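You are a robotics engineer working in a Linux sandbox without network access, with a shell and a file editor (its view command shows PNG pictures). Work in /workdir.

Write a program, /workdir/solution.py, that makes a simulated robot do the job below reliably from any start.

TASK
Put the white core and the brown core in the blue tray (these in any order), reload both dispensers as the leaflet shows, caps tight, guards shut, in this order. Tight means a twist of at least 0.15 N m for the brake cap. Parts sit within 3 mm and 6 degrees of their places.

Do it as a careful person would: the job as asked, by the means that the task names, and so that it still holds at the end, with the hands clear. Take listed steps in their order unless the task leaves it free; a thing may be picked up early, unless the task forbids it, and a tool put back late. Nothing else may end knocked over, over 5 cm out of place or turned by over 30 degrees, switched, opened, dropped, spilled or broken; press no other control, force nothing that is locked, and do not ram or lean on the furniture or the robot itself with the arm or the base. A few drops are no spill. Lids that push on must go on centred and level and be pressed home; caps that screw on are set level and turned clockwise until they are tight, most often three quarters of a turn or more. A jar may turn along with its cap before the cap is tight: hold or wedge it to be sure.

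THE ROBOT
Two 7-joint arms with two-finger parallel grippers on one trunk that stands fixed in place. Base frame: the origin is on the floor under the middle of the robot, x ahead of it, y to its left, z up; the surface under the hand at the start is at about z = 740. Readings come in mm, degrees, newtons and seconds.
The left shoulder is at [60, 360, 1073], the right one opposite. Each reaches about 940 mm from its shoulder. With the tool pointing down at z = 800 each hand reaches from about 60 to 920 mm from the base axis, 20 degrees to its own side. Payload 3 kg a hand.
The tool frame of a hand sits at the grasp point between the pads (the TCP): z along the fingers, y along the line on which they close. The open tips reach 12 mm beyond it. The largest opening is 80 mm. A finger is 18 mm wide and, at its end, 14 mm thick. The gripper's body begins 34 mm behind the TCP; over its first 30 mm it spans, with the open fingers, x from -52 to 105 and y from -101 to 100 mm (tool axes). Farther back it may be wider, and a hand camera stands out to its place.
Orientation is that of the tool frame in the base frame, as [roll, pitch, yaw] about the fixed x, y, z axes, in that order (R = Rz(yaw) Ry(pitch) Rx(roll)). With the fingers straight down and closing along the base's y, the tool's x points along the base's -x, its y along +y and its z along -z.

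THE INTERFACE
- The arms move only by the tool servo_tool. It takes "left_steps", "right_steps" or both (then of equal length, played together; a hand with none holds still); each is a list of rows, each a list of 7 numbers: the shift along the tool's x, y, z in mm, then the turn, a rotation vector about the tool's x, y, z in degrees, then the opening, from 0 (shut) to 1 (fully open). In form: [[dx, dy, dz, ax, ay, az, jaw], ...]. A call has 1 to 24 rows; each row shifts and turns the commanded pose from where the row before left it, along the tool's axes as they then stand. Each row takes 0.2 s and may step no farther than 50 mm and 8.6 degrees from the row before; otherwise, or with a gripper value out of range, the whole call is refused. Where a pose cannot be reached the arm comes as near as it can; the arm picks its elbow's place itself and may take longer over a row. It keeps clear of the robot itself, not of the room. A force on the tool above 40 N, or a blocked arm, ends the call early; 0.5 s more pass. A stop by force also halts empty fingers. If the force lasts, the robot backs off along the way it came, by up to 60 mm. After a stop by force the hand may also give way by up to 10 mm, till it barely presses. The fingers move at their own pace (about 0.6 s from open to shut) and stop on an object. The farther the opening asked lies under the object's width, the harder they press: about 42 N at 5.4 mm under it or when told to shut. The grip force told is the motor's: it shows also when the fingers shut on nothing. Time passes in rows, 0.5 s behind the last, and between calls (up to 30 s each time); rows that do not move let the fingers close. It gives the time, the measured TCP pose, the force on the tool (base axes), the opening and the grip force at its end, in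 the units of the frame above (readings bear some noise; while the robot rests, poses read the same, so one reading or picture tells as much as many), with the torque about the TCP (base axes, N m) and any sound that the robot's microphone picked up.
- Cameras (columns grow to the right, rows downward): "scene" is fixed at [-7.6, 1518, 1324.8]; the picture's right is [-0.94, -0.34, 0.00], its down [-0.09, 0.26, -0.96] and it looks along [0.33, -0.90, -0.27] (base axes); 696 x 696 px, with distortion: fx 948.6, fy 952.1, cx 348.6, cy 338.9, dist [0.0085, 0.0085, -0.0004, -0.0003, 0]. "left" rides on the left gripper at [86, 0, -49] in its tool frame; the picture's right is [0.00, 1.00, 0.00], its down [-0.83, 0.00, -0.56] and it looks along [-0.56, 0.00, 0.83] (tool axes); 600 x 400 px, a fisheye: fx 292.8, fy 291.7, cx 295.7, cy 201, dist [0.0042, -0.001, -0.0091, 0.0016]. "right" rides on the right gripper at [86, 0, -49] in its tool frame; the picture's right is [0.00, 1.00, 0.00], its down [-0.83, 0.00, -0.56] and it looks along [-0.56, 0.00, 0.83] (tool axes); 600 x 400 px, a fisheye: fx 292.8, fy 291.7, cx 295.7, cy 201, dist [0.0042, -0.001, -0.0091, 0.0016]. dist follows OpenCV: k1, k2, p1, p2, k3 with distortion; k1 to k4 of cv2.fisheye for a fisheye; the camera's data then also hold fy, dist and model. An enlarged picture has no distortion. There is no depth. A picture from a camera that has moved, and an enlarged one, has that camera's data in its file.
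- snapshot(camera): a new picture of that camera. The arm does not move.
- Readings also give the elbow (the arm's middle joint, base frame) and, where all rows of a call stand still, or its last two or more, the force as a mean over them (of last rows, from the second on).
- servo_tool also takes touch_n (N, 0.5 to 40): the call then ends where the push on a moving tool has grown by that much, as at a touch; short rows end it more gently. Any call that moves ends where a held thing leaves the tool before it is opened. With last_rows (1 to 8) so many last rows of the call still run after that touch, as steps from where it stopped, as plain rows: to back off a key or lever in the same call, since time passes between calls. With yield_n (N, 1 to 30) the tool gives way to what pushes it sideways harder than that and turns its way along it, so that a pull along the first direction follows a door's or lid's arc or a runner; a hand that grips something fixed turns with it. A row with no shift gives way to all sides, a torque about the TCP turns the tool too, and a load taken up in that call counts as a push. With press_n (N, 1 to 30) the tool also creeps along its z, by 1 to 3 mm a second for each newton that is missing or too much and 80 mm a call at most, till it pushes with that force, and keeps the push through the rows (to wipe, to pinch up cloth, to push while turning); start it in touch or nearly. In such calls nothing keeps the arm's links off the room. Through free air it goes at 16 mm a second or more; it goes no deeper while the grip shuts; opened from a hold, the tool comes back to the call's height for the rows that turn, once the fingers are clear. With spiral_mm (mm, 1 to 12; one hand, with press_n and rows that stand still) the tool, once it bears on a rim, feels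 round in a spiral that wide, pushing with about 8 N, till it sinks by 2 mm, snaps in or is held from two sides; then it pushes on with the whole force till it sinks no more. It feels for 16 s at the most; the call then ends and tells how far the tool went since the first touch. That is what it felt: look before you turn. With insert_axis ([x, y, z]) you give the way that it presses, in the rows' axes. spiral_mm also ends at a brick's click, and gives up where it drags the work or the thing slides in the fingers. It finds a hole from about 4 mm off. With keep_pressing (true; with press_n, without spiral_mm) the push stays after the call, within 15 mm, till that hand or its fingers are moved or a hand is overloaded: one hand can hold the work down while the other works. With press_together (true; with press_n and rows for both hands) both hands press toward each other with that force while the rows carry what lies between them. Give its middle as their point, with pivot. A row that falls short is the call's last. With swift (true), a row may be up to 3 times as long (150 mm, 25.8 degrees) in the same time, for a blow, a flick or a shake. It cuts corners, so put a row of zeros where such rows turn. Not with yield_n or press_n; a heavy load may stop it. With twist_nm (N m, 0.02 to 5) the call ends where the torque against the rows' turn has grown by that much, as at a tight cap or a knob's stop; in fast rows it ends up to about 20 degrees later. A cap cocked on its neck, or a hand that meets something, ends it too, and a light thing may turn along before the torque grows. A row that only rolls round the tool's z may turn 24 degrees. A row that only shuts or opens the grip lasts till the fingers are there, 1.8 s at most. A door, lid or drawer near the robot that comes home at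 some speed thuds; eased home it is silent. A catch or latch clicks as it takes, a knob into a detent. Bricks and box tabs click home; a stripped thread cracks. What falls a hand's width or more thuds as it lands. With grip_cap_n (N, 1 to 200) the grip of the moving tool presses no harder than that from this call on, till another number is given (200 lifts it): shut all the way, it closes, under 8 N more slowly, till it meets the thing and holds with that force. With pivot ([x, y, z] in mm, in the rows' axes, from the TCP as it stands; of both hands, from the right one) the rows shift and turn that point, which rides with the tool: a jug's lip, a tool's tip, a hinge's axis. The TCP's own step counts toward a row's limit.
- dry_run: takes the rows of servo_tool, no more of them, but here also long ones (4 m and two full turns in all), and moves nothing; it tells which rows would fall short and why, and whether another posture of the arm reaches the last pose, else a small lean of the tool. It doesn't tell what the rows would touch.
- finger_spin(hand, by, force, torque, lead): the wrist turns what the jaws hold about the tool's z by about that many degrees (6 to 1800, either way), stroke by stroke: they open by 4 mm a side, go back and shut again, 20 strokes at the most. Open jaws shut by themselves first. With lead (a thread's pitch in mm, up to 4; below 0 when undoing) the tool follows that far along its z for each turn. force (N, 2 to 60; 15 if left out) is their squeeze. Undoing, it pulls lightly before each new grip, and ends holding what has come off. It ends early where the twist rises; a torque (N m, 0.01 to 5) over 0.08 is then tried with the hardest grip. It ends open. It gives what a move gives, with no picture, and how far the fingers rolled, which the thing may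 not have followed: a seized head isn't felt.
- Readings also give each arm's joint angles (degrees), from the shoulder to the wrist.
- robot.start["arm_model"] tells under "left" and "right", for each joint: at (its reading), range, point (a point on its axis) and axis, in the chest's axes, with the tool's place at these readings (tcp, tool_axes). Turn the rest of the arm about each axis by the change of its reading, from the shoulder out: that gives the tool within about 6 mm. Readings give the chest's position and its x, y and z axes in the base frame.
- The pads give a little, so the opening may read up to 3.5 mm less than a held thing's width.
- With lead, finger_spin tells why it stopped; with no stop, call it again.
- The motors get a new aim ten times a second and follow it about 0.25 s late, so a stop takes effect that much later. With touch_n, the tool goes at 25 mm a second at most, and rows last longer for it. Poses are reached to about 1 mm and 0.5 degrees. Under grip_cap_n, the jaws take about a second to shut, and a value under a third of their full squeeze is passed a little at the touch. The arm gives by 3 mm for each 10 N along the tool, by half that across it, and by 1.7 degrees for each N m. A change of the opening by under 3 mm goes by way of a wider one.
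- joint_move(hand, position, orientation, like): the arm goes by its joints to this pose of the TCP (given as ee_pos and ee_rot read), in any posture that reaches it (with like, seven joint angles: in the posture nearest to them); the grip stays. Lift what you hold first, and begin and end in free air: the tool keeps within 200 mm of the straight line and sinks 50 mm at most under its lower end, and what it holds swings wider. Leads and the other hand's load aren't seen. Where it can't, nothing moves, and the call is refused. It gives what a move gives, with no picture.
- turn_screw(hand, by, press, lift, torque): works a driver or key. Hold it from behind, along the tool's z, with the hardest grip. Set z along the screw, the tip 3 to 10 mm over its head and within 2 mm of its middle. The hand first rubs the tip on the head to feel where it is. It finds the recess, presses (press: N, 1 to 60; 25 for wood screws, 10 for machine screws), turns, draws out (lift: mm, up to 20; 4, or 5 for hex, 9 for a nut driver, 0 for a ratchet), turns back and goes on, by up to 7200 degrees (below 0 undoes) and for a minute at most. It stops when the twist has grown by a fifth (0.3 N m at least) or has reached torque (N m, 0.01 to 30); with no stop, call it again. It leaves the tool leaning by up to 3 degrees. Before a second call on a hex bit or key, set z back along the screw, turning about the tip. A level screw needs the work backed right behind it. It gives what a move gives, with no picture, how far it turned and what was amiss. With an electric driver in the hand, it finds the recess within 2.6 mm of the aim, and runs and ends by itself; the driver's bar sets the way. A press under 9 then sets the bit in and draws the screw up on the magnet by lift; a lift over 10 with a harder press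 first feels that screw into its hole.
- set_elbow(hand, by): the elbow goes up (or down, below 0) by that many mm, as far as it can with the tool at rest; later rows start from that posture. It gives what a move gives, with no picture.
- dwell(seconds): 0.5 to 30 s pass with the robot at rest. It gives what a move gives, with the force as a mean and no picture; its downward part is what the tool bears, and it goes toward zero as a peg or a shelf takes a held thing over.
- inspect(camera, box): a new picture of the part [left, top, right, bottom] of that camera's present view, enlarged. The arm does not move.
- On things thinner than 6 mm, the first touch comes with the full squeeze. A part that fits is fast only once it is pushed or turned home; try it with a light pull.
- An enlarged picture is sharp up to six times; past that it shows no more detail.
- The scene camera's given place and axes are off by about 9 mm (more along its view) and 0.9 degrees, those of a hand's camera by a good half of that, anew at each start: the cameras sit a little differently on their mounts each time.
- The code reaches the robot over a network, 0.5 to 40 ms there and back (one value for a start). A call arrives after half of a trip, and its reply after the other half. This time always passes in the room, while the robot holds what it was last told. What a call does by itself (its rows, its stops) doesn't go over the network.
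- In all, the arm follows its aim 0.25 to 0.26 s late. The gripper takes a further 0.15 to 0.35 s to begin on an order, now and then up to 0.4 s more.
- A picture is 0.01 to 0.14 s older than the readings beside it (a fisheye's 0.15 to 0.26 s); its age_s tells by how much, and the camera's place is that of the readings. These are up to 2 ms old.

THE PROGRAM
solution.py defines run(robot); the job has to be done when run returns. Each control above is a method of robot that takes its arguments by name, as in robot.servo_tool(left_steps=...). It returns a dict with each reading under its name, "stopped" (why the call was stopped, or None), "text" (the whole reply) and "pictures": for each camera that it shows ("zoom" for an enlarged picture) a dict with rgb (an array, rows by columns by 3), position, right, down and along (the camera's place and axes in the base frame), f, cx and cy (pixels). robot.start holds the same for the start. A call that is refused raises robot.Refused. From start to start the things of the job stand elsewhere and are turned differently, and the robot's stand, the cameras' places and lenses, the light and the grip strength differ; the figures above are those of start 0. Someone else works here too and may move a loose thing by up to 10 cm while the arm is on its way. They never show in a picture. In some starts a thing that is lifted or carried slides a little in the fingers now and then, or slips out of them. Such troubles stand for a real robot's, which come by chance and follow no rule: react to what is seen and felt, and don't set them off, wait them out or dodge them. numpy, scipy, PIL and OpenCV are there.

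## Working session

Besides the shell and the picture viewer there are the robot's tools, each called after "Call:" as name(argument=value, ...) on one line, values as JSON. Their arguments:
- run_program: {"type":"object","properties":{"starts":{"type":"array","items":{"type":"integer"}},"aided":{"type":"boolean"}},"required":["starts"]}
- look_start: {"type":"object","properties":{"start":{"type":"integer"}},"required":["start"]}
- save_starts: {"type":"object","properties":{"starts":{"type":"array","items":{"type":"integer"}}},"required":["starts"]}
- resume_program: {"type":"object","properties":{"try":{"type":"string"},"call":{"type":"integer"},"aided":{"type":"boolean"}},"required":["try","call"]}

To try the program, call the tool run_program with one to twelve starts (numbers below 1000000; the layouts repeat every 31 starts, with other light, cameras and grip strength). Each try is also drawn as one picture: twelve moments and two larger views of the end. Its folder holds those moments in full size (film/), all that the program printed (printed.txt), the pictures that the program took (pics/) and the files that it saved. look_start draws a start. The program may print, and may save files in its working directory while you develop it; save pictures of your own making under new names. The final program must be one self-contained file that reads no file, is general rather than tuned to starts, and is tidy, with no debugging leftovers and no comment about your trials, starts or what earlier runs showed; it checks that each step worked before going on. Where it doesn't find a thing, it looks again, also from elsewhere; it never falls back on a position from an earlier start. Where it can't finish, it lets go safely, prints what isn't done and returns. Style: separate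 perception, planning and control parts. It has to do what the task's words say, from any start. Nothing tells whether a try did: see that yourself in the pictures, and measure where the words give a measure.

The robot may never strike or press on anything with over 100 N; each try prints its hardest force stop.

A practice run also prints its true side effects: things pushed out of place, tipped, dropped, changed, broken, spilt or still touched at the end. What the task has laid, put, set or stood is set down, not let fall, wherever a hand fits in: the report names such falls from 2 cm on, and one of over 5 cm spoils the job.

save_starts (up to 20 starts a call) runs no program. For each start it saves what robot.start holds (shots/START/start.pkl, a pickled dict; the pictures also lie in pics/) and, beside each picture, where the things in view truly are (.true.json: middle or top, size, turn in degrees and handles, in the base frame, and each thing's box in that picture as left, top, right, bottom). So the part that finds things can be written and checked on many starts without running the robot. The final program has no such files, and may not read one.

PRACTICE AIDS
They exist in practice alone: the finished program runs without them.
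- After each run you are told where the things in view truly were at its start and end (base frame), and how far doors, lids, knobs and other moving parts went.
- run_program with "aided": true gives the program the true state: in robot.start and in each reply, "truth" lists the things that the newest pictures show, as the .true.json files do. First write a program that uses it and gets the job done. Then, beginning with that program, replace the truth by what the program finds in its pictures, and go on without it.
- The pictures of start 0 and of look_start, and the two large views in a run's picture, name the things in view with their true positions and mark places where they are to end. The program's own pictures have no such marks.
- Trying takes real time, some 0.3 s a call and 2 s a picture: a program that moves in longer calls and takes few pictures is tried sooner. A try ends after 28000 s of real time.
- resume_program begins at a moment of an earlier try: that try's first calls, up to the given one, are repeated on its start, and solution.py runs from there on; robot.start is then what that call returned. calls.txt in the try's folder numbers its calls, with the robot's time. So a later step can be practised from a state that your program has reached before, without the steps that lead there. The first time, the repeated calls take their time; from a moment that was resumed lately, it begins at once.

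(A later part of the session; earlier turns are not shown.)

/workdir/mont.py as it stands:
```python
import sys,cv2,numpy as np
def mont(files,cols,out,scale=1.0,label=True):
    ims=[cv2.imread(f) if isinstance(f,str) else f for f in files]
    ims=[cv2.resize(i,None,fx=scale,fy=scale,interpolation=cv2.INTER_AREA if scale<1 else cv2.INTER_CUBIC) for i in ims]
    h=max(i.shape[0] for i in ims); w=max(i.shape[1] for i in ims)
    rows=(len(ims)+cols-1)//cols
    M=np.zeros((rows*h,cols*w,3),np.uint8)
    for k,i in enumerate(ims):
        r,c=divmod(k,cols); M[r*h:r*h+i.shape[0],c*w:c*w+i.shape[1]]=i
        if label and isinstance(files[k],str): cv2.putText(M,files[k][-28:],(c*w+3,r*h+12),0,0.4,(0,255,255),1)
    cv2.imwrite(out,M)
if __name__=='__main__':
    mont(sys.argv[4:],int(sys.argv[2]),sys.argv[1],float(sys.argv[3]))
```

Call:
run_program(starts=[21,4,30,10], aided=true)

```text
start 21: the program ran to its end; ended at 55 s after 34 calls; force stops 0; side effects: none; picture: runs/023_start21/film.png
truly, at the start (base frame, mm): white core middle [616.0, 223.0, 770.0], turned 117.0 degrees; scrap tray top [890.0, -408.0, 744.0], turned -70.0 degrees; brown core middle [663.0, -420.0, 770.0], turned -122.0 degrees; orange hand dispenser middle [661.0, 229.0, 770.0], turned -83.0 degrees; pressure roller middle [801.0, 77.0, 770.0], turned -51.0 degrees; yellow refill roll middle [654.0, -100.0, 757.0], turned 90.0 degrees; teal hand dispenser middle [687.0, -382.0, 770.0], turned -32.0 degrees; pressure roller middle [565.0, -142.0, 758.0], turned -103.0 degrees; red refill roll middle [606.0, 59.0, 757.0], turned 96.0 degrees; brake cap middle [790.0, 385.0, 751.0], turned 20.0 degrees; brake cap middle [902.0, 258.0, 751.0], turned 79.0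 degrees; orange hand dispenser guard middle [722.0, 153.0, 770.0], turned to 70.0 degrees (shut 14.0, open 70.0); teal hand dispenser guard middle [783.0, -383.0, 770.0], turned to 70.0 degrees (shut 14.0, open 70.0)
truly, at the end (base frame, mm): white core middle [616.0, 223.0, 770.0], turned 117.0 degrees; scrap tray top [890.0, -408.0, 744.0], turned -70.0 degrees; brown core middle [663.0, -420.0, 770.0], turned -122.0 degrees; orange hand dispenser middle [661.0, 229.0, 770.0], turned -83.0 degrees; pressure roller middle [801.0, 77.0, 770.0], turned -51.0 degrees; yellow refill roll middle [654.0, -100.0, 757.0], turned 90.0 degrees; teal hand dispenser middle [687.0, -382.0, 770.0], turned -32.0 degrees; pressure roller middle [565.0, -142.0, 758.0], turned -103.0 degrees; red refill roll middle [606.0, 59.0, 757.0], turned 96.0 degrees; brake cap middle [790.0, 385.0, 751.0], turned 20.0 degrees; brake cap middle [902.0, 258.0, 751.0], turned 79.0 degrees; orange hand dispenser guard middle [722.0, 153.0, 770.0], turned to 70.0 degrees (shut 14.0, open 70.0); leaflet middle [1044.0, -30.0, 873.0], turned -90.0 degrees; teal hand dispenser guard middle [783.0, -383.0, 770.0], turned to 70.0 degrees (shut 14.0, open 70.0)
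truly, parts that move: orange hand dispenser guard turns from 14 (shut) to 70 (open) degrees: 70 at the start, 70 to 70 on the way, 70 at the end; teal hand dispenser guard turns from 14 (shut) to 70 (open) degrees: 70 at the start, 70 to 70 on the way, 70 at the end
-80 10 1; -165 10 2; -45 20 1; 0 5 1; 30 10 1; 65 10 1; -195 10 1; 45 20 1; 0 10 1; -15 10 1; 0.97 4538 [793.26 -84.8  752.35] 0.05 [ 4.59 -1.57  5.07 -0.43 -0.01  0.55 -3.75  5.01 -5.63 -0.05  0.04  0.4 ] 5587 74

start 4: the program ran to its end; ended at 51 s after 33 calls; force stops 0; side effects: none; picture: runs/023_start4/film.png
truly, at the start (base frame, mm): white core middle [381.0, 442.0, 770.0], turned 48.0 degrees; scrap tray top [690.0, -372.0, 744.0], turned -96.0 degrees; brown core middle [452.0, -407.0, 770.0], turned -66.0 degrees; orange hand dispenser middle [402.0, 403.0, 770.0], turned -152.0 degrees; pressure roller middle [472.0, -220.0, 758.0], turned 59.0 degrees; yellow refill roll middle [392.0, -77.0, 757.0], turned 106.0 degrees; teal hand dispenser middle [433.0, -366.0, 770.0], turned 24.0 degrees; pressure roller middle [385.0, 28.0, 758.0], turned 173.0 degrees; red refill roll middle [375.0, 187.0, 757.0], turned -140.0 degrees; brake cap middle [775.0, 294.0, 751.0], turned -148.0 degrees; brake cap middle [619.0, 263.0, 751.0], turned -176.0 degrees; leaflet middle [795.0, -23.0, 873.0], turned -90.0 degrees; orange hand dispenser guard middle [354.0, 319.0, 770.0], turned to 70.0 degrees (shut 14.0, open 70.0); teal hand dispenser guard middle [487.0, -286.0, 770.0], turned to 70.0 degrees (shut 14.0, open 70.0); blue tray middle [690.0, -372.0, 755.0], turned -96.0 degrees
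truly, at the end (base frame, mm): white core middle [381.0, 442.0, 770.0], turned 48.0 degrees; scrap tray top [690.0, -372.0, 744.0], turned -96.0 degrees; brown core middle [452.0, -407.0, 770.0], turned -66.0 degrees; orange hand dispenser middle [402.0, 403.0, 770.0], turned -152.0 degrees; pressure roller middle [472.0, -220.0, 758.0], turned 59.0 degrees; yellow refill roll middle [392.0, -77.0, 757.0], turned 106.0 degrees; teal hand dispenser middle [433.0, -366.0, 770.0], turned 24.0 degrees; pressure roller middle [385.0, 28.0, 758.0], turned 173.0 degrees; red refill roll middle [375.0, 187.0, 757.0], turned -140.0 degrees; brake cap middle [775.0, 294.0, 751.0], turned -148.0 degrees; brake cap middle [619.0, 263.0, 751.0], turned -176.0 degrees; leaflet middle [795.0, -23.0, 873.0], turned -90.0 degrees; orange hand dispenser guard middle [354.0, 319.0, 770.0], turned to 70.0 degrees (shut 14.0, open 70.0); teal hand dispenser guard middle [487.0, -286.0, 770.0], turned to 70.0 degrees (shut 14.0, open 70.0); blue tray middle [690.0, -372.0, 755.0], turned -96.0 degrees
truly, parts that move: orange hand dispenser guard turns from 14 (shut) to 70 (open) degrees: 70 at the start, 70 to 70 on the way, 70 at the end; teal hand dispenser guard turns from 14 (shut) to 70 (open) degrees: 70 at the start, 70 to 70 on the way, 70 at the end; door lever turns from 0 (shut) to 40 (open) degrees: -0 at the start, -0 to -0 on the way, -0 at the end
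-80 0 1; -165 5 1; -45 20 1; 0 20 1; 60 5 2; 80 0 2; -195 5 4; 45 20 2; 0 20 3; -45 5 1; 0.98 4653 [543.15 -84.92 751.71] 0.01 [ 2.29 -0.22  2.79  0.03  0.04 -0.07 -0.24  0.07 -1.45 -0.27 -0.11 -0.05] 5586 70

start 30: the program ran to its end; ended at 51 s after 33 calls; force stops 0; side effects: none; picture: runs/023_start30/film.png
truly, at the start (base frame, mm): white core middle [550.0, 357.0, 770.0], turned -49.0 degrees; scrap tray top [791.0, -415.0, 744.0], turned -85.0 degrees; brown core middle [500.0, -305.0, 770.0], turned 180.0 degrees; orange hand dispenser middle [508.0, 341.0, 770.0], turned 111.0 degrees; pressure roller middle [571.0, -232.0, 754.0], turned -85.0 degrees; yellow refill roll middle [497.0, -54.0, 757.0], turned 94.0 degrees; teal hand dispenser middle [545.0, -305.0, 770.0], turned -90.0 degrees; pressure roller middle [561.0, -385.0, 758.0], turned -155.0 degrees; red refill roll middle [504.0, 134.0, 757.0], turned -140.0 degrees; brake cap middle [688.0, 286.0, 751.0], turned -117.0 degrees; brake cap middle [919.0, 267.0, 751.0], turned 13.0 degrees; orange hand dispenser guard middle [431.0, 400.0, 770.0], turned to 70.0 degrees (shut 14.0, open 70.0); teal hand dispenser guard middle [596.0, -387.0, 770.0], turned to 70.0 degrees (shut 14.0, open 70.0)
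truly, at the end (base frame, mm): white core middle [550.0, 357.0, 770.0], turned -49.0 degrees; scrap tray top [791.0, -415.0, 744.0], turned -85.0 degrees; brown core middle [500.0, -305.0, 770.0], turned 180.0 degrees; orange hand dispenser middle [508.0, 341.0, 770.0], turned 111.0 degrees; pressure roller middle [571.0, -232.0, 754.0], turned -85.0 degrees; yellow refill roll middle [497.0, -54.0, 757.0], turned 94.0 degrees; teal hand dispenser middle [545.0, -305.0, 770.0], turned -90.0 degrees; pressure roller middle [561.0, -385.0, 758.0], turned -155.0 degrees; red refill roll middle [504.0, 134.0, 757.0], turned -140.0 degrees; brake cap middle [688.0, 286.0, 751.0], turned -117.0 degrees; brake cap middle [919.0, 267.0, 751.0], turned 13.0 degrees; leaflet middle [894.0, -30.0, 873.0], turned -90.0 degrees; orange hand dispenser guard middle [431.0, 400.0, 770.0], turned to 70.0 degrees (shut 14.0, open 70.0); teal hand dispenser guard middle [596.0, -387.0, 770.0], turned to 70.0 degrees (shut 14.0, open 70.0)
truly, parts that move: orange hand dispenser guard turns from 14 (shut) to 70 (open) degrees: 70 at the start, 70 to 70 on the way, 70 at the end; teal hand dispenser guard turns from 14 (shut) to 70 (open) degrees: 70 at the start, 70 to 70 on the way, 70 at the end
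-80 0 3; -165 5 2; -45 20 2; 30 20 1; 60 5 1; 80 0 2; -195 5 1; 45 20 1; -30 20 1; -60 5 2; 0.99 4686 [643.28 -85.11 751.22] 0.11 [-1.9   0.28 -6.08  0.37 -0.    0.   -4.8  -2.95 -5.02  0.14  0.07 -0.19] 5586 68

start 10: the program ran to its end; ended at 51 s after 33 calls; force stops 0; side effects: none; picture: runs/023_start10/film.png
truly, at the start (base frame, mm): white core middle [553.0, 476.0, 770.0], turned 169.0 degrees; scrap tray top [822.0, -323.0, 744.0], turned -90.0 degrees; brown core middle [651.0, -234.0, 770.0], turned 109.0 degrees; orange hand dispenser middle [577.0, 515.0, 770.0], turned -31.0 degrees; pressure roller middle [607.0, -150.0, 748.0], turned -157.0 degrees; yellow refill roll middle [538.0, 14.0, 757.0], turned 89.0 degrees; teal hand dispenser middle [666.0, -277.0, 770.0], turned -161.0 degrees; pressure roller middle [732.0, -11.0, 770.0], turned -127.0 degrees; red refill roll middle [551.0, 316.0, 757.0], turned 94.0 degrees; brake cap middle [730.0, 435.0, 751.0], turned -3.0 degrees; brake cap middle [889.0, 391.0, 751.0], turned 79.0 degrees; teal hand dispenser guard middle [605.0, -352.0, 770.0], turned to 70.0 degrees (shut 14.0, open 70.0); blue tray middle [822.0, -323.0, 755.0], turned -90.0 degrees; orange hand dispenser guard middle [673.0, 517.0, 770.0], turned to 70.0 degrees (shut 14.0, open 70.0); leaflet middle [944.0, 70.0, 873.0], turned -90.0 degrees; end stop middle [685.0, -610.0, 773.0], turned -90.0 degrees
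truly, at the end (base frame, mm): white core middle [553.0, 476.0, 770.0], turned 169.0 degrees; scrap tray top [822.0, -323.0, 744.0], turned -90.0 degrees; brown core middle [651.0, -234.0, 770.0], turned 109.0 degrees; orange hand dispenser middle [577.0, 515.0, 770.0], turned -31.0 degrees; pressure roller middle [607.0, -150.0, 748.0], turned -157.0 degrees; yellow refill roll middle [538.0, 14.0, 757.0], turned 89.0 degrees; teal hand dispenser middle [666.0, -277.0, 770.0], turned -161.0 degrees; pressure roller middle [732.0, -11.0, 770.0], turned -127.0 degrees; red refill roll middle [551.0, 316.0, 757.0], turned 94.0 degrees; brake cap middle [730.0, 435.0, 751.0], turned -3.0 degrees; brake cap middle [889.0, 391.0, 751.0], turned 79.0 degrees; leaflet middle [944.0, 70.0, 873.0], turned -90.0 degrees; orange hand dispenser guard middle [673.0, 517.0, 770.0], turned to 70.0 degrees (shut 14.0, open 70.0)
truly, parts that move: teal hand dispenser guard turns from 14 (shut) to 70 (open) degrees: 70 at the start, 70 to 70 on the way, 70 at the end; orange hand dispenser guard turns from 14 (shut) to 70 (open) degrees: 70 at the start, 70 to 70 on the way, 70 at the end; light switch rocker turns from -7 (shut) to 7 (open) degrees: 7 at the start, 7 to 7 on the way, 7 at the end
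-80 0 2; -165 5 2; -45 20 1; 15 15 1; 60 5 1; 80 0 4; -195 5 2; 45 20 1; -60 20 1; -45 5 1; 0.95 4295 [692.95  15.44 752.15] -0.02 [-1.31  1.93  9.01  0.19  0.87 -0.3   6.11  4.68  6.32 -0.06  0.04  0.27] 5586 67
```

```bash
cd /workdir; ls; wc -l src/*.py ex.py dev.py; cat src/a_geometry.py src/b_parts.py
```

```text
dev.py
ex.py
ex_base.py
mont.py
old
pics
runs
shots
solution.py
src
start0
t1.py
v
  129 src/a_geometry.py
  125 src/b_parts.py
  109 src/c_view.py
  127 src/d_edges.py
   24 src/e_looks.py
   86 src/f_find.py
  129 src/g_plan.py
   89 src/i_control.py
   31 ex.py
   61 dev.py
  910 total
"""Reload two hand tape dispensers as the leaflet shows.

Parts of this file: geometry and part models, perception, planning, control, the job.
Lengths are in mm and angles in degrees; a pose is a 4 x 4 matrix in the base frame.
"""
from functools import lru_cache
from itertools import product

import cv2
import numpy as np
from scipy.optimize import least_squares
from scipy.spatial.transform import Rotation

# ======================================================================== geometry

UP = np.array([0.0, 0.0, 1.0])


class Trouble(Exception):
    """A step did not work out; it may be tried again."""


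class Dropped(Trouble):
    """The thing in the hand has left it."""


def rot(axis, degrees):
    return Rotation.from_euler(axis, degrees, degrees=True).as_matrix()


def rotvec(R):
    return Rotation.from_matrix(R).as_rotvec(degrees=True)


def from_rotvec(v):
    return Rotation.from_rotvec(v, degrees=True).as_matrix()


def pose(p=(0, 0, 0), R=None):
    T = np.eye(4)
    T[:3, 3] = p
    if R is not None:
        T[:3, :3] = R
    return T


def flat(x, y, z, yaw=0.0):
    """Pose of a thing that stands upright."""
    return pose((x, y, z), rot("z", yaw))


def shifted(T, shift):
    return pose(T[:3, 3] + shift, T[:3, :3])


def inv(T):
    return pose(-T[:3, :3].T @ T[:3, 3], T[:3, :3].T)


def apply(T, points):
    return np.asarray(points, float) @ T[:3, :3].T + T[:3, 3]


def unit(v):
    v = np.asarray(v, float)
    return v / np.maximum(np.linalg.norm(v, axis=-1, keepdims=True), 1e-9)


def wrap(degrees):
    return (degrees + 180.0) % 360.0 - 180.0


def heading(degrees):
    a = np.radians(degrees)
    return np.stack([np.cos(a), np.sin(a), np.zeros_like(a)], axis=-1)


def bearing(v):
    return float(np.degrees(np.arctan2(v[1], v[0])))


def yaw_of(T):
    return bearing(T[:3, 0])


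def angle_between(a, b):
    return float(np.degrees(np.arccos(np.clip(unit(a) @ unit(b), -1, 1))))


def tilt_of(T):
    return angle_between(T[:3, 2], UP)


def gap_xy(a, b):
    return float(np.linalg.norm(np.asarray(a)[:2] - np.asarray(b)[:2]))


def turn_between(a, b):
    """The smallest rotation that takes direction a to direction b."""
    return from_rotvec(unit(np.cross(a, b)) * angle_between(a, b))


def pointing_down(yaw, lean=0.0):
    """Tool axes with the fingers down. At yaw 0 the camera is on the robot's side; lean raises it."""
    return rot("z", yaw) @ np.diag([-1.0, 1.0, -1.0]) @ rot("y", lean)


def tool_yaw(T):
    return bearing(T[:3, 1]) - 90.0


def raised(T, height):
    return shifted(T, UP * height)


def ring(radius, z, count=48, start=0.0, end=360.0, centre=(0, 0)):
    a = np.linspace(start, end, count, endpoint=(end - start) < 360)
    return heading(a) * radius + [centre[0], centre[1], z]


def prism(outline, z0, z1):
    outline = np.asarray(outline, float)[:, :2]
    return np.vstack([np.c_[outline, np.full(len(outline), z)] for z in (z0, z1)])


def rectangle(length, width, centre=(0, 0), yaw=0.0):
    corners = np.array([[1, 1, 0], [-1, 1, 0], [-1, -1, 0], [1, -1, 0]]) * [length / 2, width / 2, 0]
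    return apply(flat(centre[0], centre[1], 0, yaw), corners)[:, :2]



# ======================================================================== the parts
# A solid is the vertex array of a convex block; a part is a list of solids in its own frame,
# whose origin is the middle of its foot.


def disc(radius, z0, z1, centre=(0, 0)):
    return prism(ring(radius, 0, 24 if radius < 20 else 60, centre=centre), z0, z1)


def strip(one_side, other_side, z0, z1):
    """Blocks that fill the space between two lines of equally many points."""
    a, b = np.asarray(one_side, float), np.asarray(other_side, float)
    return [prism([a[i], a[i + 1], b[i + 1], b[i]], z0, z1) for i in range(len(a) - 1)]


def band(inner, outer, z0, z1, start=0.0, end=359.99):
    count = int((end - start) / 15) + 2
    return strip(ring(inner, 0, count, start, end), ring(outer, 0, count, start, end), z0, z1)


def box(x, y, z):
    return prism([(x[0], y[0]), (x[1], y[0]), (x[1], y[1]), (x[0], y[1])], *z)


TABLE_Z = 740.0

# The board's frame is that of the right-hand nest, on the board's top, with x toward the leaflet.
BOARD_THICKNESS = 12.2
BOARD_SLAB = box((-55, 145), (-152, 264), (-BOARD_THICKNESS, 0))
NEST_Y = {"teal": 0.0, "orange": 190.0}
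NEST_DOT, NEST_DOT_RADIUS = (114.9, 47.95), 15.9
NEST_STOPS = ([apply(flat(0, 0, 0, a), np.vstack([box((44.6, 53), (-8, 8), (0, 0))[:4],
                                                  box((46.5, 53), (-8, 8), (7.5, 7.5))[:4]]))
               for a in (70, 145, -145, -70)]
              + [np.vstack([disc(4.4, 0, 6.7, peg), ring(3.1, 8.9, 24, centre=peg)])
                 for peg in ((103.4, 17.2), (109.9, -32.7))])
BOARD_STOPS = [stop + [0, y, 0] for y in NEST_Y.values() for stop in NEST_STOPS]
LEAFLET = [box((146 + 4 * i, 345), (-165, 268), (-BOARD_THICKNESS, 7.0 * i)) for i in range(38)]
WALL_X, SILL_X, SILL_Z = 340.0, 280.0, 285.0

# A dispenser's frame is in the middle of its hub, with x toward the blade.
SEAT_Z = 12.0
HUB_TOP, STUD_TOP = 46.0, 61.0
PIN, PIN_TOP = (86.8, 3.6), 46.0
HINGE = (92.0, -21.2)
PLATE_X = (25, 35, 42, 52, 60, 68, 80, 89, 93, 105, 119)
PLATE = [disc(43.9, 0, 3.7)] + strip(
    np.c_[PLATE_X, (35, 28.3, 23.2, 19.6, 16.8, 15.6, 16.5, 17.1, 16.0, 7.1, -0.3)],
    np.c_[PLATE_X, (-33, -29.7, -27.9, -26.3, -25.4, -24.7, -23.7, -25.3, -26.3, -27, -24)], 0, 3.7)
HUB = [s for a in (0, 180) for s in band(33.7, 36.9, 0, 44.6, a - 52, a + 52)]
NOSE = prism([(132.3, -9), (120.5, -3), (104.5, -19.5), (104.7, -26.5), (116.3, -26.5)], 0, 50)
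FITTINGS = [disc(7, 0, 46.6), disc(3, 0, STUD_TOP), disc(3, 0, PIN_TOP, PIN), disc(8, 5, 51, HINGE)]

# The guard in the frame of its hinge, as it stands at GUARD_OPEN degrees; at 0 it is home.
GUARD_OPEN, GUARD_TOP = 70.0, 49.5
GUARD_FACE = np.array([(13, 3.2), (10.6, -33.8), (7.7, -68.8), (6.3, -78.8), (4.3, -88.8), (1.2, -98.8),
                       (-3.7, -108.8), (-9, -116.3), (-14.5, -122.8)])
GUARD = strip(GUARD_FACE, GUARD_FACE - [2.2, 0], SEAT_Z, GUARD_TOP)

CORE_INNER, CORE_OUTER, CORE_HEIGHT = 37.8, 42.5, 36.0
ROLL_INNER, ROLL_OUTER, ROLL_HEIGHT = 38.1, 60.0, 35.0
ROLLER_RADIUS, ROLLER_HEIGHT = 8.5, 36.0
CAP_RADIUS, KNOB_RADIUS, CAP_HEIGHT = 43.0, 15.0, 23.0
TRAY_SIZE, TRAY_HEIGHT, TRAY_FLOOR = (215.0, 115.0), 30.0, 4.0
RACK_SIZE, RACK_HEIGHT = (100.0, 44.0), 14.0

SOLIDS = {
    "dispenser": PLATE + HUB + [NOSE] + FITTINGS,
    "core": band(CORE_INNER, CORE_OUTER, 0, CORE_HEIGHT),
    "roll": band(ROLL_INNER, ROLL_OUTER, 0, ROLL_HEIGHT),
    "roller": [disc(ROLLER_RADIUS, 0, ROLLER_HEIGHT)],
    "cap": [disc(CAP_RADIUS, 0, 3), disc(KNOB_RADIUS, 0, CAP_HEIGHT)],
    "tray": strip(rectangle(*TRAY_SIZE)[[0, 1, 2, 3, 0]],
                  rectangle(TRAY_SIZE[0] - 6, TRAY_SIZE[1] - 6)[[0, 1, 2, 3, 0]], 0, TRAY_HEIGHT),
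    "rack": [prism(rectangle(*RACK_SIZE), 0, RACK_HEIGHT)] + [disc(2.5, 0, 27, (x, 0)) for x in (-28, 28)],
}


def guard_frame(angle):
    return flat(*HINGE, 0, angle - GUARD_OPEN)


class Thing:
    """A loose part: its kind and colour, and its pose once it has been seen."""

    def __init__(self, colour, kind, T=None):
        self.colour, self.kind, self.pose = colour, kind, T
        self.guard = GUARD_OPEN if kind == "dispenser" else None
        self.done = False

    def __str__(self):
        return f"the {self.colour} {self.kind}"

    def guard_solids(self):
        return [] if self.guard is None else [apply(guard_frame(self.guard), s) for s in GUARD]

    def solids(self, T=None):
        """In the base frame, for the thing where it is or at pose T."""
        return [apply(self.pose if T is None else T, s) for s in SOLIDS[self.kind] + self.guard_solids()]

    def middle(self, T=None):
        centre = {"dispenser": (42, -5, 25), "cap": (0, 0, 10)}.get(self.kind, (0, 0, 18))
        return apply(self.pose if T is None else T, centre)

    @property
    def radius(self):
        return {"dispenser": 95, "core": 48, "roll": 65, "roller": 22, "cap": 46, "tray": 125, "rack": 56}[self.kind]


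# The hand in the tool frame. The camera's axes are right, down and along its view.
TIP = 12.0
FULL_OPENING = 80.0
CAMERA_MOUNT = pose((86, 0, -49), rot("y", -34.23) @ rot("z", 90))


def hand_boxes(opening):
    """(x range, y range, z range) of the blocks of the hand and wrist."""
    finger = [((-9, 9), (0, 14.2), (-6, TIP)), ((-9.5, 9.5), (5, 19.5), (-14, -6)),
              ((-10, 10), (9, 25.5), (-35, -14))]
    fingers = [(x, sorted(side * (np.array(y) + opening / 2)), z) for x, y, z in finger for side in (1, -1)]
    return fingers + [((-20, 20), (-101, 101), (-112, -34.6)), ((-53, -20), (-18, 18), (-82, -45)),
                      ((70, 108), (-13, 13), (-82, -49)), ((20, 70), (-13, 13), (-112, -75)),
                      ((-45, 45), (-45, 45), (-125, -105)), ((-80, 80), (-80, 80), (-260, -125))]
```

```bash
cd /workdir; cat src/c_view.py src/d_edges.py src/e_looks.py
```

```text
# ======================================================================== perception: pictures


class View:
    """A hand camera's picture, with the tool's pose, the camera's pose on the tool and the fingers' opening."""

    def __init__(self, picture, tool, mount, opening):
        self.rgb = np.asarray(picture["rgb"])
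        self.f, self.cx, self.cy = picture["f"], picture["cx"], picture["cy"]
        self.fy = picture.get("fy", self.f)
        self.fisheye = np.asarray(picture["dist"], float) if picture.get("model") == "fisheye" else None
        self.tool, self.pose = tool, tool @ mount
        self.smooth = cv2.GaussianBlur(self.rgb.astype(np.float32), (0, 0), 0.7)
        self.free_range = self.range_to_hand(opening)

    @property
    def eye(self):
        return self.pose[:3, 3]

    def project(self, points, camera=None):
        """Pixel places of base-frame points."""
        q = apply(inv(self.pose if camera is None else camera), points)
        if self.fisheye is None:
            scale = 1.0 / np.maximum(q[..., 2], 1.0)
        else:
            r = np.maximum(np.hypot(q[..., 0], q[..., 1]), 1e-9)
            t = np.arctan2(r, q[..., 2])
            scale = t * (1 + sum(k * t ** (2 * i + 2) for i, k in enumerate(self.fisheye))) / r
        return np.stack([self.cx + self.f * q[..., 0] * scale, self.cy + self.fy * q[..., 1] * scale], -1)

    def rays(self, pixels):
        xy = (np.asarray(pixels, float) - [self.cx, self.cy]) / [self.f, self.fy]
        if self.fisheye is None:
            d = np.concatenate([xy, np.ones_like(xy[..., :1])], -1)
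        else:
            r = np.maximum(np.linalg.norm(xy, axis=-1, keepdims=True), 1e-9)
            t = r
            for _ in range(5):
                t = r / (1 + sum(k * t ** (2 * i + 2) for i, k in enumerate(self.fisheye)))
            d = np.concatenate([xy / r * np.sin(t), np.cos(t)], -1)
        return unit(d) @ self.pose[:3, :3].T

    def range_to_hand(self, opening):
        """For every fourth pixel, how far the camera sees before it meets its own hand."""
        h, w = self.rgb.shape[:2]
        pixels = np.dstack(np.meshgrid(np.arange(1.5, w + 2, 4), np.arange(1.5, h + 2, 4)))
        rays = self.rays(pixels)
        direction, origin = rays @ self.tool[:3, :3] + 1e-9, apply(inv(self.tool), self.eye)
        free = np.full(pixels.shape[:2], np.inf)
        for block in hand_boxes(opening)[:7]:
            meets = (np.array(block) + [-2.0, 2.0] - origin[:, None]) / direction[..., None]
            enters, leaves = meets.min(-1).max(-1), meets.max(-1).min(-1)
            free = np.where((enters < leaves) & (enters > 0), np.minimum(free, enters), free)
        if self.fisheye is not None:
            free[np.hypot(pixels[..., 0] - self.cx, pixels[..., 1] - self.cy) > 1.03 * w / 2] = 0
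        return free

    def shows(self, points, margin=2):
        """Which points lie in the picture and are not behind the hand."""
        h, w = self.rgb.shape[:2]
        offset = np.asarray(points, float) - self.eye
        u, v = np.moveaxis(self.project(points), -1, 0)
        inside = (u >= margin) & (u < w - 1 - margin) & (v >= margin) & (v < h - 1 - margin)
        free = self.free_range[np.clip(v, 0, h - 1).astype(int) // 4, np.clip(u, 0, w - 1).astype(int) // 4]
        return inside & (offset @ self.pose[:3, 2] > 1) & (np.linalg.norm(offset, axis=-1) < free)

    def pixel_size(self, point):
        """How many mm a pixel spans there."""
        return float(np.linalg.norm(point - self.eye) / self.f)

    def mask(self, solids):
        """The pixels that these base-frame solids cover."""
        covered = np.zeros(self.rgb.shape[:2], np.uint8)
        for solid in solids:
            if ((solid - self.eye) @ self.pose[:3, 2]).min() > 5:
                corners = np.clip(self.project(solid), -4000, 4000) * 8
                cv2.fillConvexPoly(covered, cv2.convexHull(corners.astype(np.int32)), 1, shift=3)
        return covered

    def sample(self, pixels, image=None):
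        grid = np.asarray(pixels, np.float32)
        return cv2.remap(self.smooth if image is None else image, grid[..., 0], grid[..., 1],
                         cv2.INTER_LINEAR, borderMode=cv2.BORDER_REPLICATE)


class Grid:
    """Square cells over a part of the table: rows run along x, columns along y."""

    def __init__(self, low, high, step):
        self.low, self.step = np.asarray(low, float)[:2], step
        self.shape = tuple(np.ceil((np.asarray(high)[:2] - self.low) / step).astype(int) + 1)

    def points(self, z):
        rows, columns = np.indices(self.shape)
        return self.place(rows, columns, np.full(self.shape, float(z)))

    def place(self, row, column, z):
        return np.stack([self.low[0] + row * self.step, self.low[1] + column * self.step, z], -1)

    def cells(self, points):
        """Row and column indices of base-frame points."""
        index = np.rint((np.asarray(points)[..., :2] - self.low) / self.step).astype(int)
        return tuple(np.moveaxis(np.clip(index, 0, np.array(self.shape) - 1), -1, 0))

    def fill(self, image, solid, value):
        """Paint the cells under a convex solid."""
        corners = (solid[:, :2] - self.low)[:, ::-1] / self.step * 8
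        cv2.fillConvexPoly(image, cv2.convexHull(np.rint(corners).astype(np.int32)), value, shift=3)

# ======================================================================== perception: fitting edges
# A model is a function (pose, view) -> list of Edges. Edge points are in the thing's own frame and
# run counterclockwise round the side that `cue` rates higher; with no cue any change of colour counts.


class Edges:
    def __init__(self, points, ahead, cue=None):
        self.points, self.ahead, self.cue = points, ahead, cue

    def only(self, keep):
        return Edges(self.points[keep], self.ahead[keep], self.cue)


def arc(radius, z, cue=None, start=0.0, end=360.0, centre=(0, 0), hole=False):
    count = int(max(16, radius * 2.5) * (end - start) / 360) + 2
    turn = -0.5 if hole else 0.5
    return Edges(ring(radius, z, count, start, end, centre),
                 ring(radius, z, count, start + turn, end + turn, centre), cue)


def loop(corners, cue=None, spacing=2.0):
    """Points at even steps along a closed line."""
    corners = np.vstack([corners, corners[:1]])
    travelled = np.r_[0, np.cumsum(np.linalg.norm(np.diff(corners, axis=0), axis=1))]
    stations = np.arange(spacing / 2, travelled[-1], spacing)
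    side = np.searchsorted(travelled, stations) - 1
    along = unit(corners[side + 1] - corners[side])
    points = corners[side] + along * (stations - travelled[side])[:, None]
    return Edges(points, points + 0.2 * along, cue)


def across(view, T, edges):
    """Pixel places of edge points, and the unit steps along the edge and out of it."""
    at = view.project(apply(T, edges.points))
    along = unit(view.project(apply(T, edges.ahead)) - at)
    return at, along, np.stack([-along[:, 1], along[:, 0]], -1)


def silhouette(solids, T, view, cue=None, covers=(), spacing=2.0):
    """The outline of a group of solids, less what lies against other solids (`covers`, in the base frame)."""
    rims = []
    for solid in solids:
        pixels = view.project(apply(T, solid)).astype(np.float32)
        rims.append(loop(solid[cv2.convexHull(pixels, clockwise=True, returnPoints=False)[:, 0]], spacing=spacing))
    edges = Edges(np.vstack([r.points for r in rims]), np.vstack([r.ahead for r in rims]), cue)
    at, _, outward = across(view, T, edges)
    covered = view.mask([apply(T, s) for s in solids] + list(covers))
    return edges.only(view.sample((at + 2.5 * outward)[None], covered)[0] == 0)


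def find_edges(view, T, edges, reach, least=6.0):
    """Search across the drawn edges, `reach` pixels each way: (points, pixels, normals, number tried)."""
    edges = edges.only(view.shows(apply(T, edges.points), 4))
    points = edges.points
    a, along, normal = across(view, T, edges)
    if not len(a):
        return points, a, a, 0
    s = np.arange(-reach - 2, reach + 2.01, 0.5)
    line = a[:, None] + s[None, :, None] * normal[:, None]
    profile = sum(view.sample(line + k * along[:, None]) for k in (-1.5, 0, 1.5)) / 3
    if edges.cue is None:
        step = np.linalg.norm(profile[:, :-4] - profile[:, 4:], axis=-1) / np.sqrt(3)
    else:
        value = edges.cue(profile)
        step = value[:, :-4] - value[:, 4:]
    s = s[2:-2]
    left, mid, right = step[:, :-2], step[:, 1:-1], step[:, 2:]
    peaks = np.where((mid >= left) & (mid > right) & (mid > least), np.sqrt(np.maximum(mid, 0)), 0)
    best = np.argmax(peaks * np.exp(-(s[1:-1] / (1.5 * reach)) ** 2), 1)
    i = np.arange(len(a))
    bend = np.minimum(left[i, best] - 2 * mid[i, best] + right[i, best], -1e-6)
    offset = s[1:-1][best] + 0.25 * (left[i, best] - right[i, best]) / bend
    found = peaks[i, best] > 0
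    return points[found], (a + offset[:, None] * normal)[found], normal[found], len(a)


class Fit:
    """Result of a fit: parameters, the share of drawn edge points that met an edge, and how many did."""

    def __init__(self, x, share, count):
        self.x, self.share, self.count, self.pose = x, share, count, None


def fit_edges(views, model, place, slack, reaches, camera=None):
    """Fit parameters x, which start at zero and are held loosely to it within `slack`.

    place(x) is the thing's pose; camera(x, view), if given, is the pose of a view's camera.
    """
    slack = np.asarray(slack, float)
    x = np.zeros(len(slack))
    for reach in reaches:
        matches, tried = [], 0
        for view in views:
            if camera is not None:
                view.pose = camera(x, view)
            found = [find_edges(view, place(x), edges, reach) for edges in model(place(x), view)]
            tried += sum(f[3] for f in found)
            matches.append([view] + [np.vstack([f[k] for f in found]) for k in range(3)])

        def misses(y):
            T = place(y)
            return np.concatenate([((v.project(apply(T, p), camera and camera(y, v)) - u) * n).sum(1)
                                   for v, p, u, n in matches])

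        if sum(len(m[1]) for m in matches) < 12:
            return Fit(x, 0.0, 0)
        x = least_squares(lambda y: np.r_[misses(y), y / slack], x, loss="cauchy", x_scale=slack,
                          f_scale=max(0.6, reach / 5), max_nfev=25).x
    count = int((np.abs(misses(x)) < 1.3).sum())
    return Fit(x, count / max(tried, 1), count)


def fit_pose(views, model, guess, slack, reaches=(14, 8, 4, 3)):
    """Refine a pose. slack: how far it may be off in x, y, z and in turns about them; 0 fixes it."""
    slack = np.asarray(slack, float)
    free = slack > 0

    def place(x):
        full = np.zeros(6)
        full[free] = x
        return pose(guess[:3, 3] + full[:3], from_rotvec(full[3:]) @ guess[:3, :3])

    fit = fit_edges(views, model, place, slack[free], reaches)
    fit.pose = place(fit.x)
    return fit



# ======================================================================== perception: how the parts look


def darkness(rgb):
    return -rgb.mean(-1)


def brightness(rgb):
    return rgb.mean(-1)


def channels(red, green, blue):
    return lambda rgb: rgb @ np.array([red, green, blue], np.float32)


TINT = {"orange": channels(0.7, -0.7, 0), "teal": channels(-0.7, 0.35, 0.35), "purple": channels(0, -0.7, 0.7),
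        "blue": channels(-0.7, 0, 0.7)}


def board_edges(T, view):
    dots = [arc(NEST_DOT_RADIUS, 0, TINT[colour], centre=np.add(NEST_DOT, (0, y))) for colour, y in NEST_Y.items()]
    return dots + [silhouette(BOARD_STOPS, T, view, darkness)]
```

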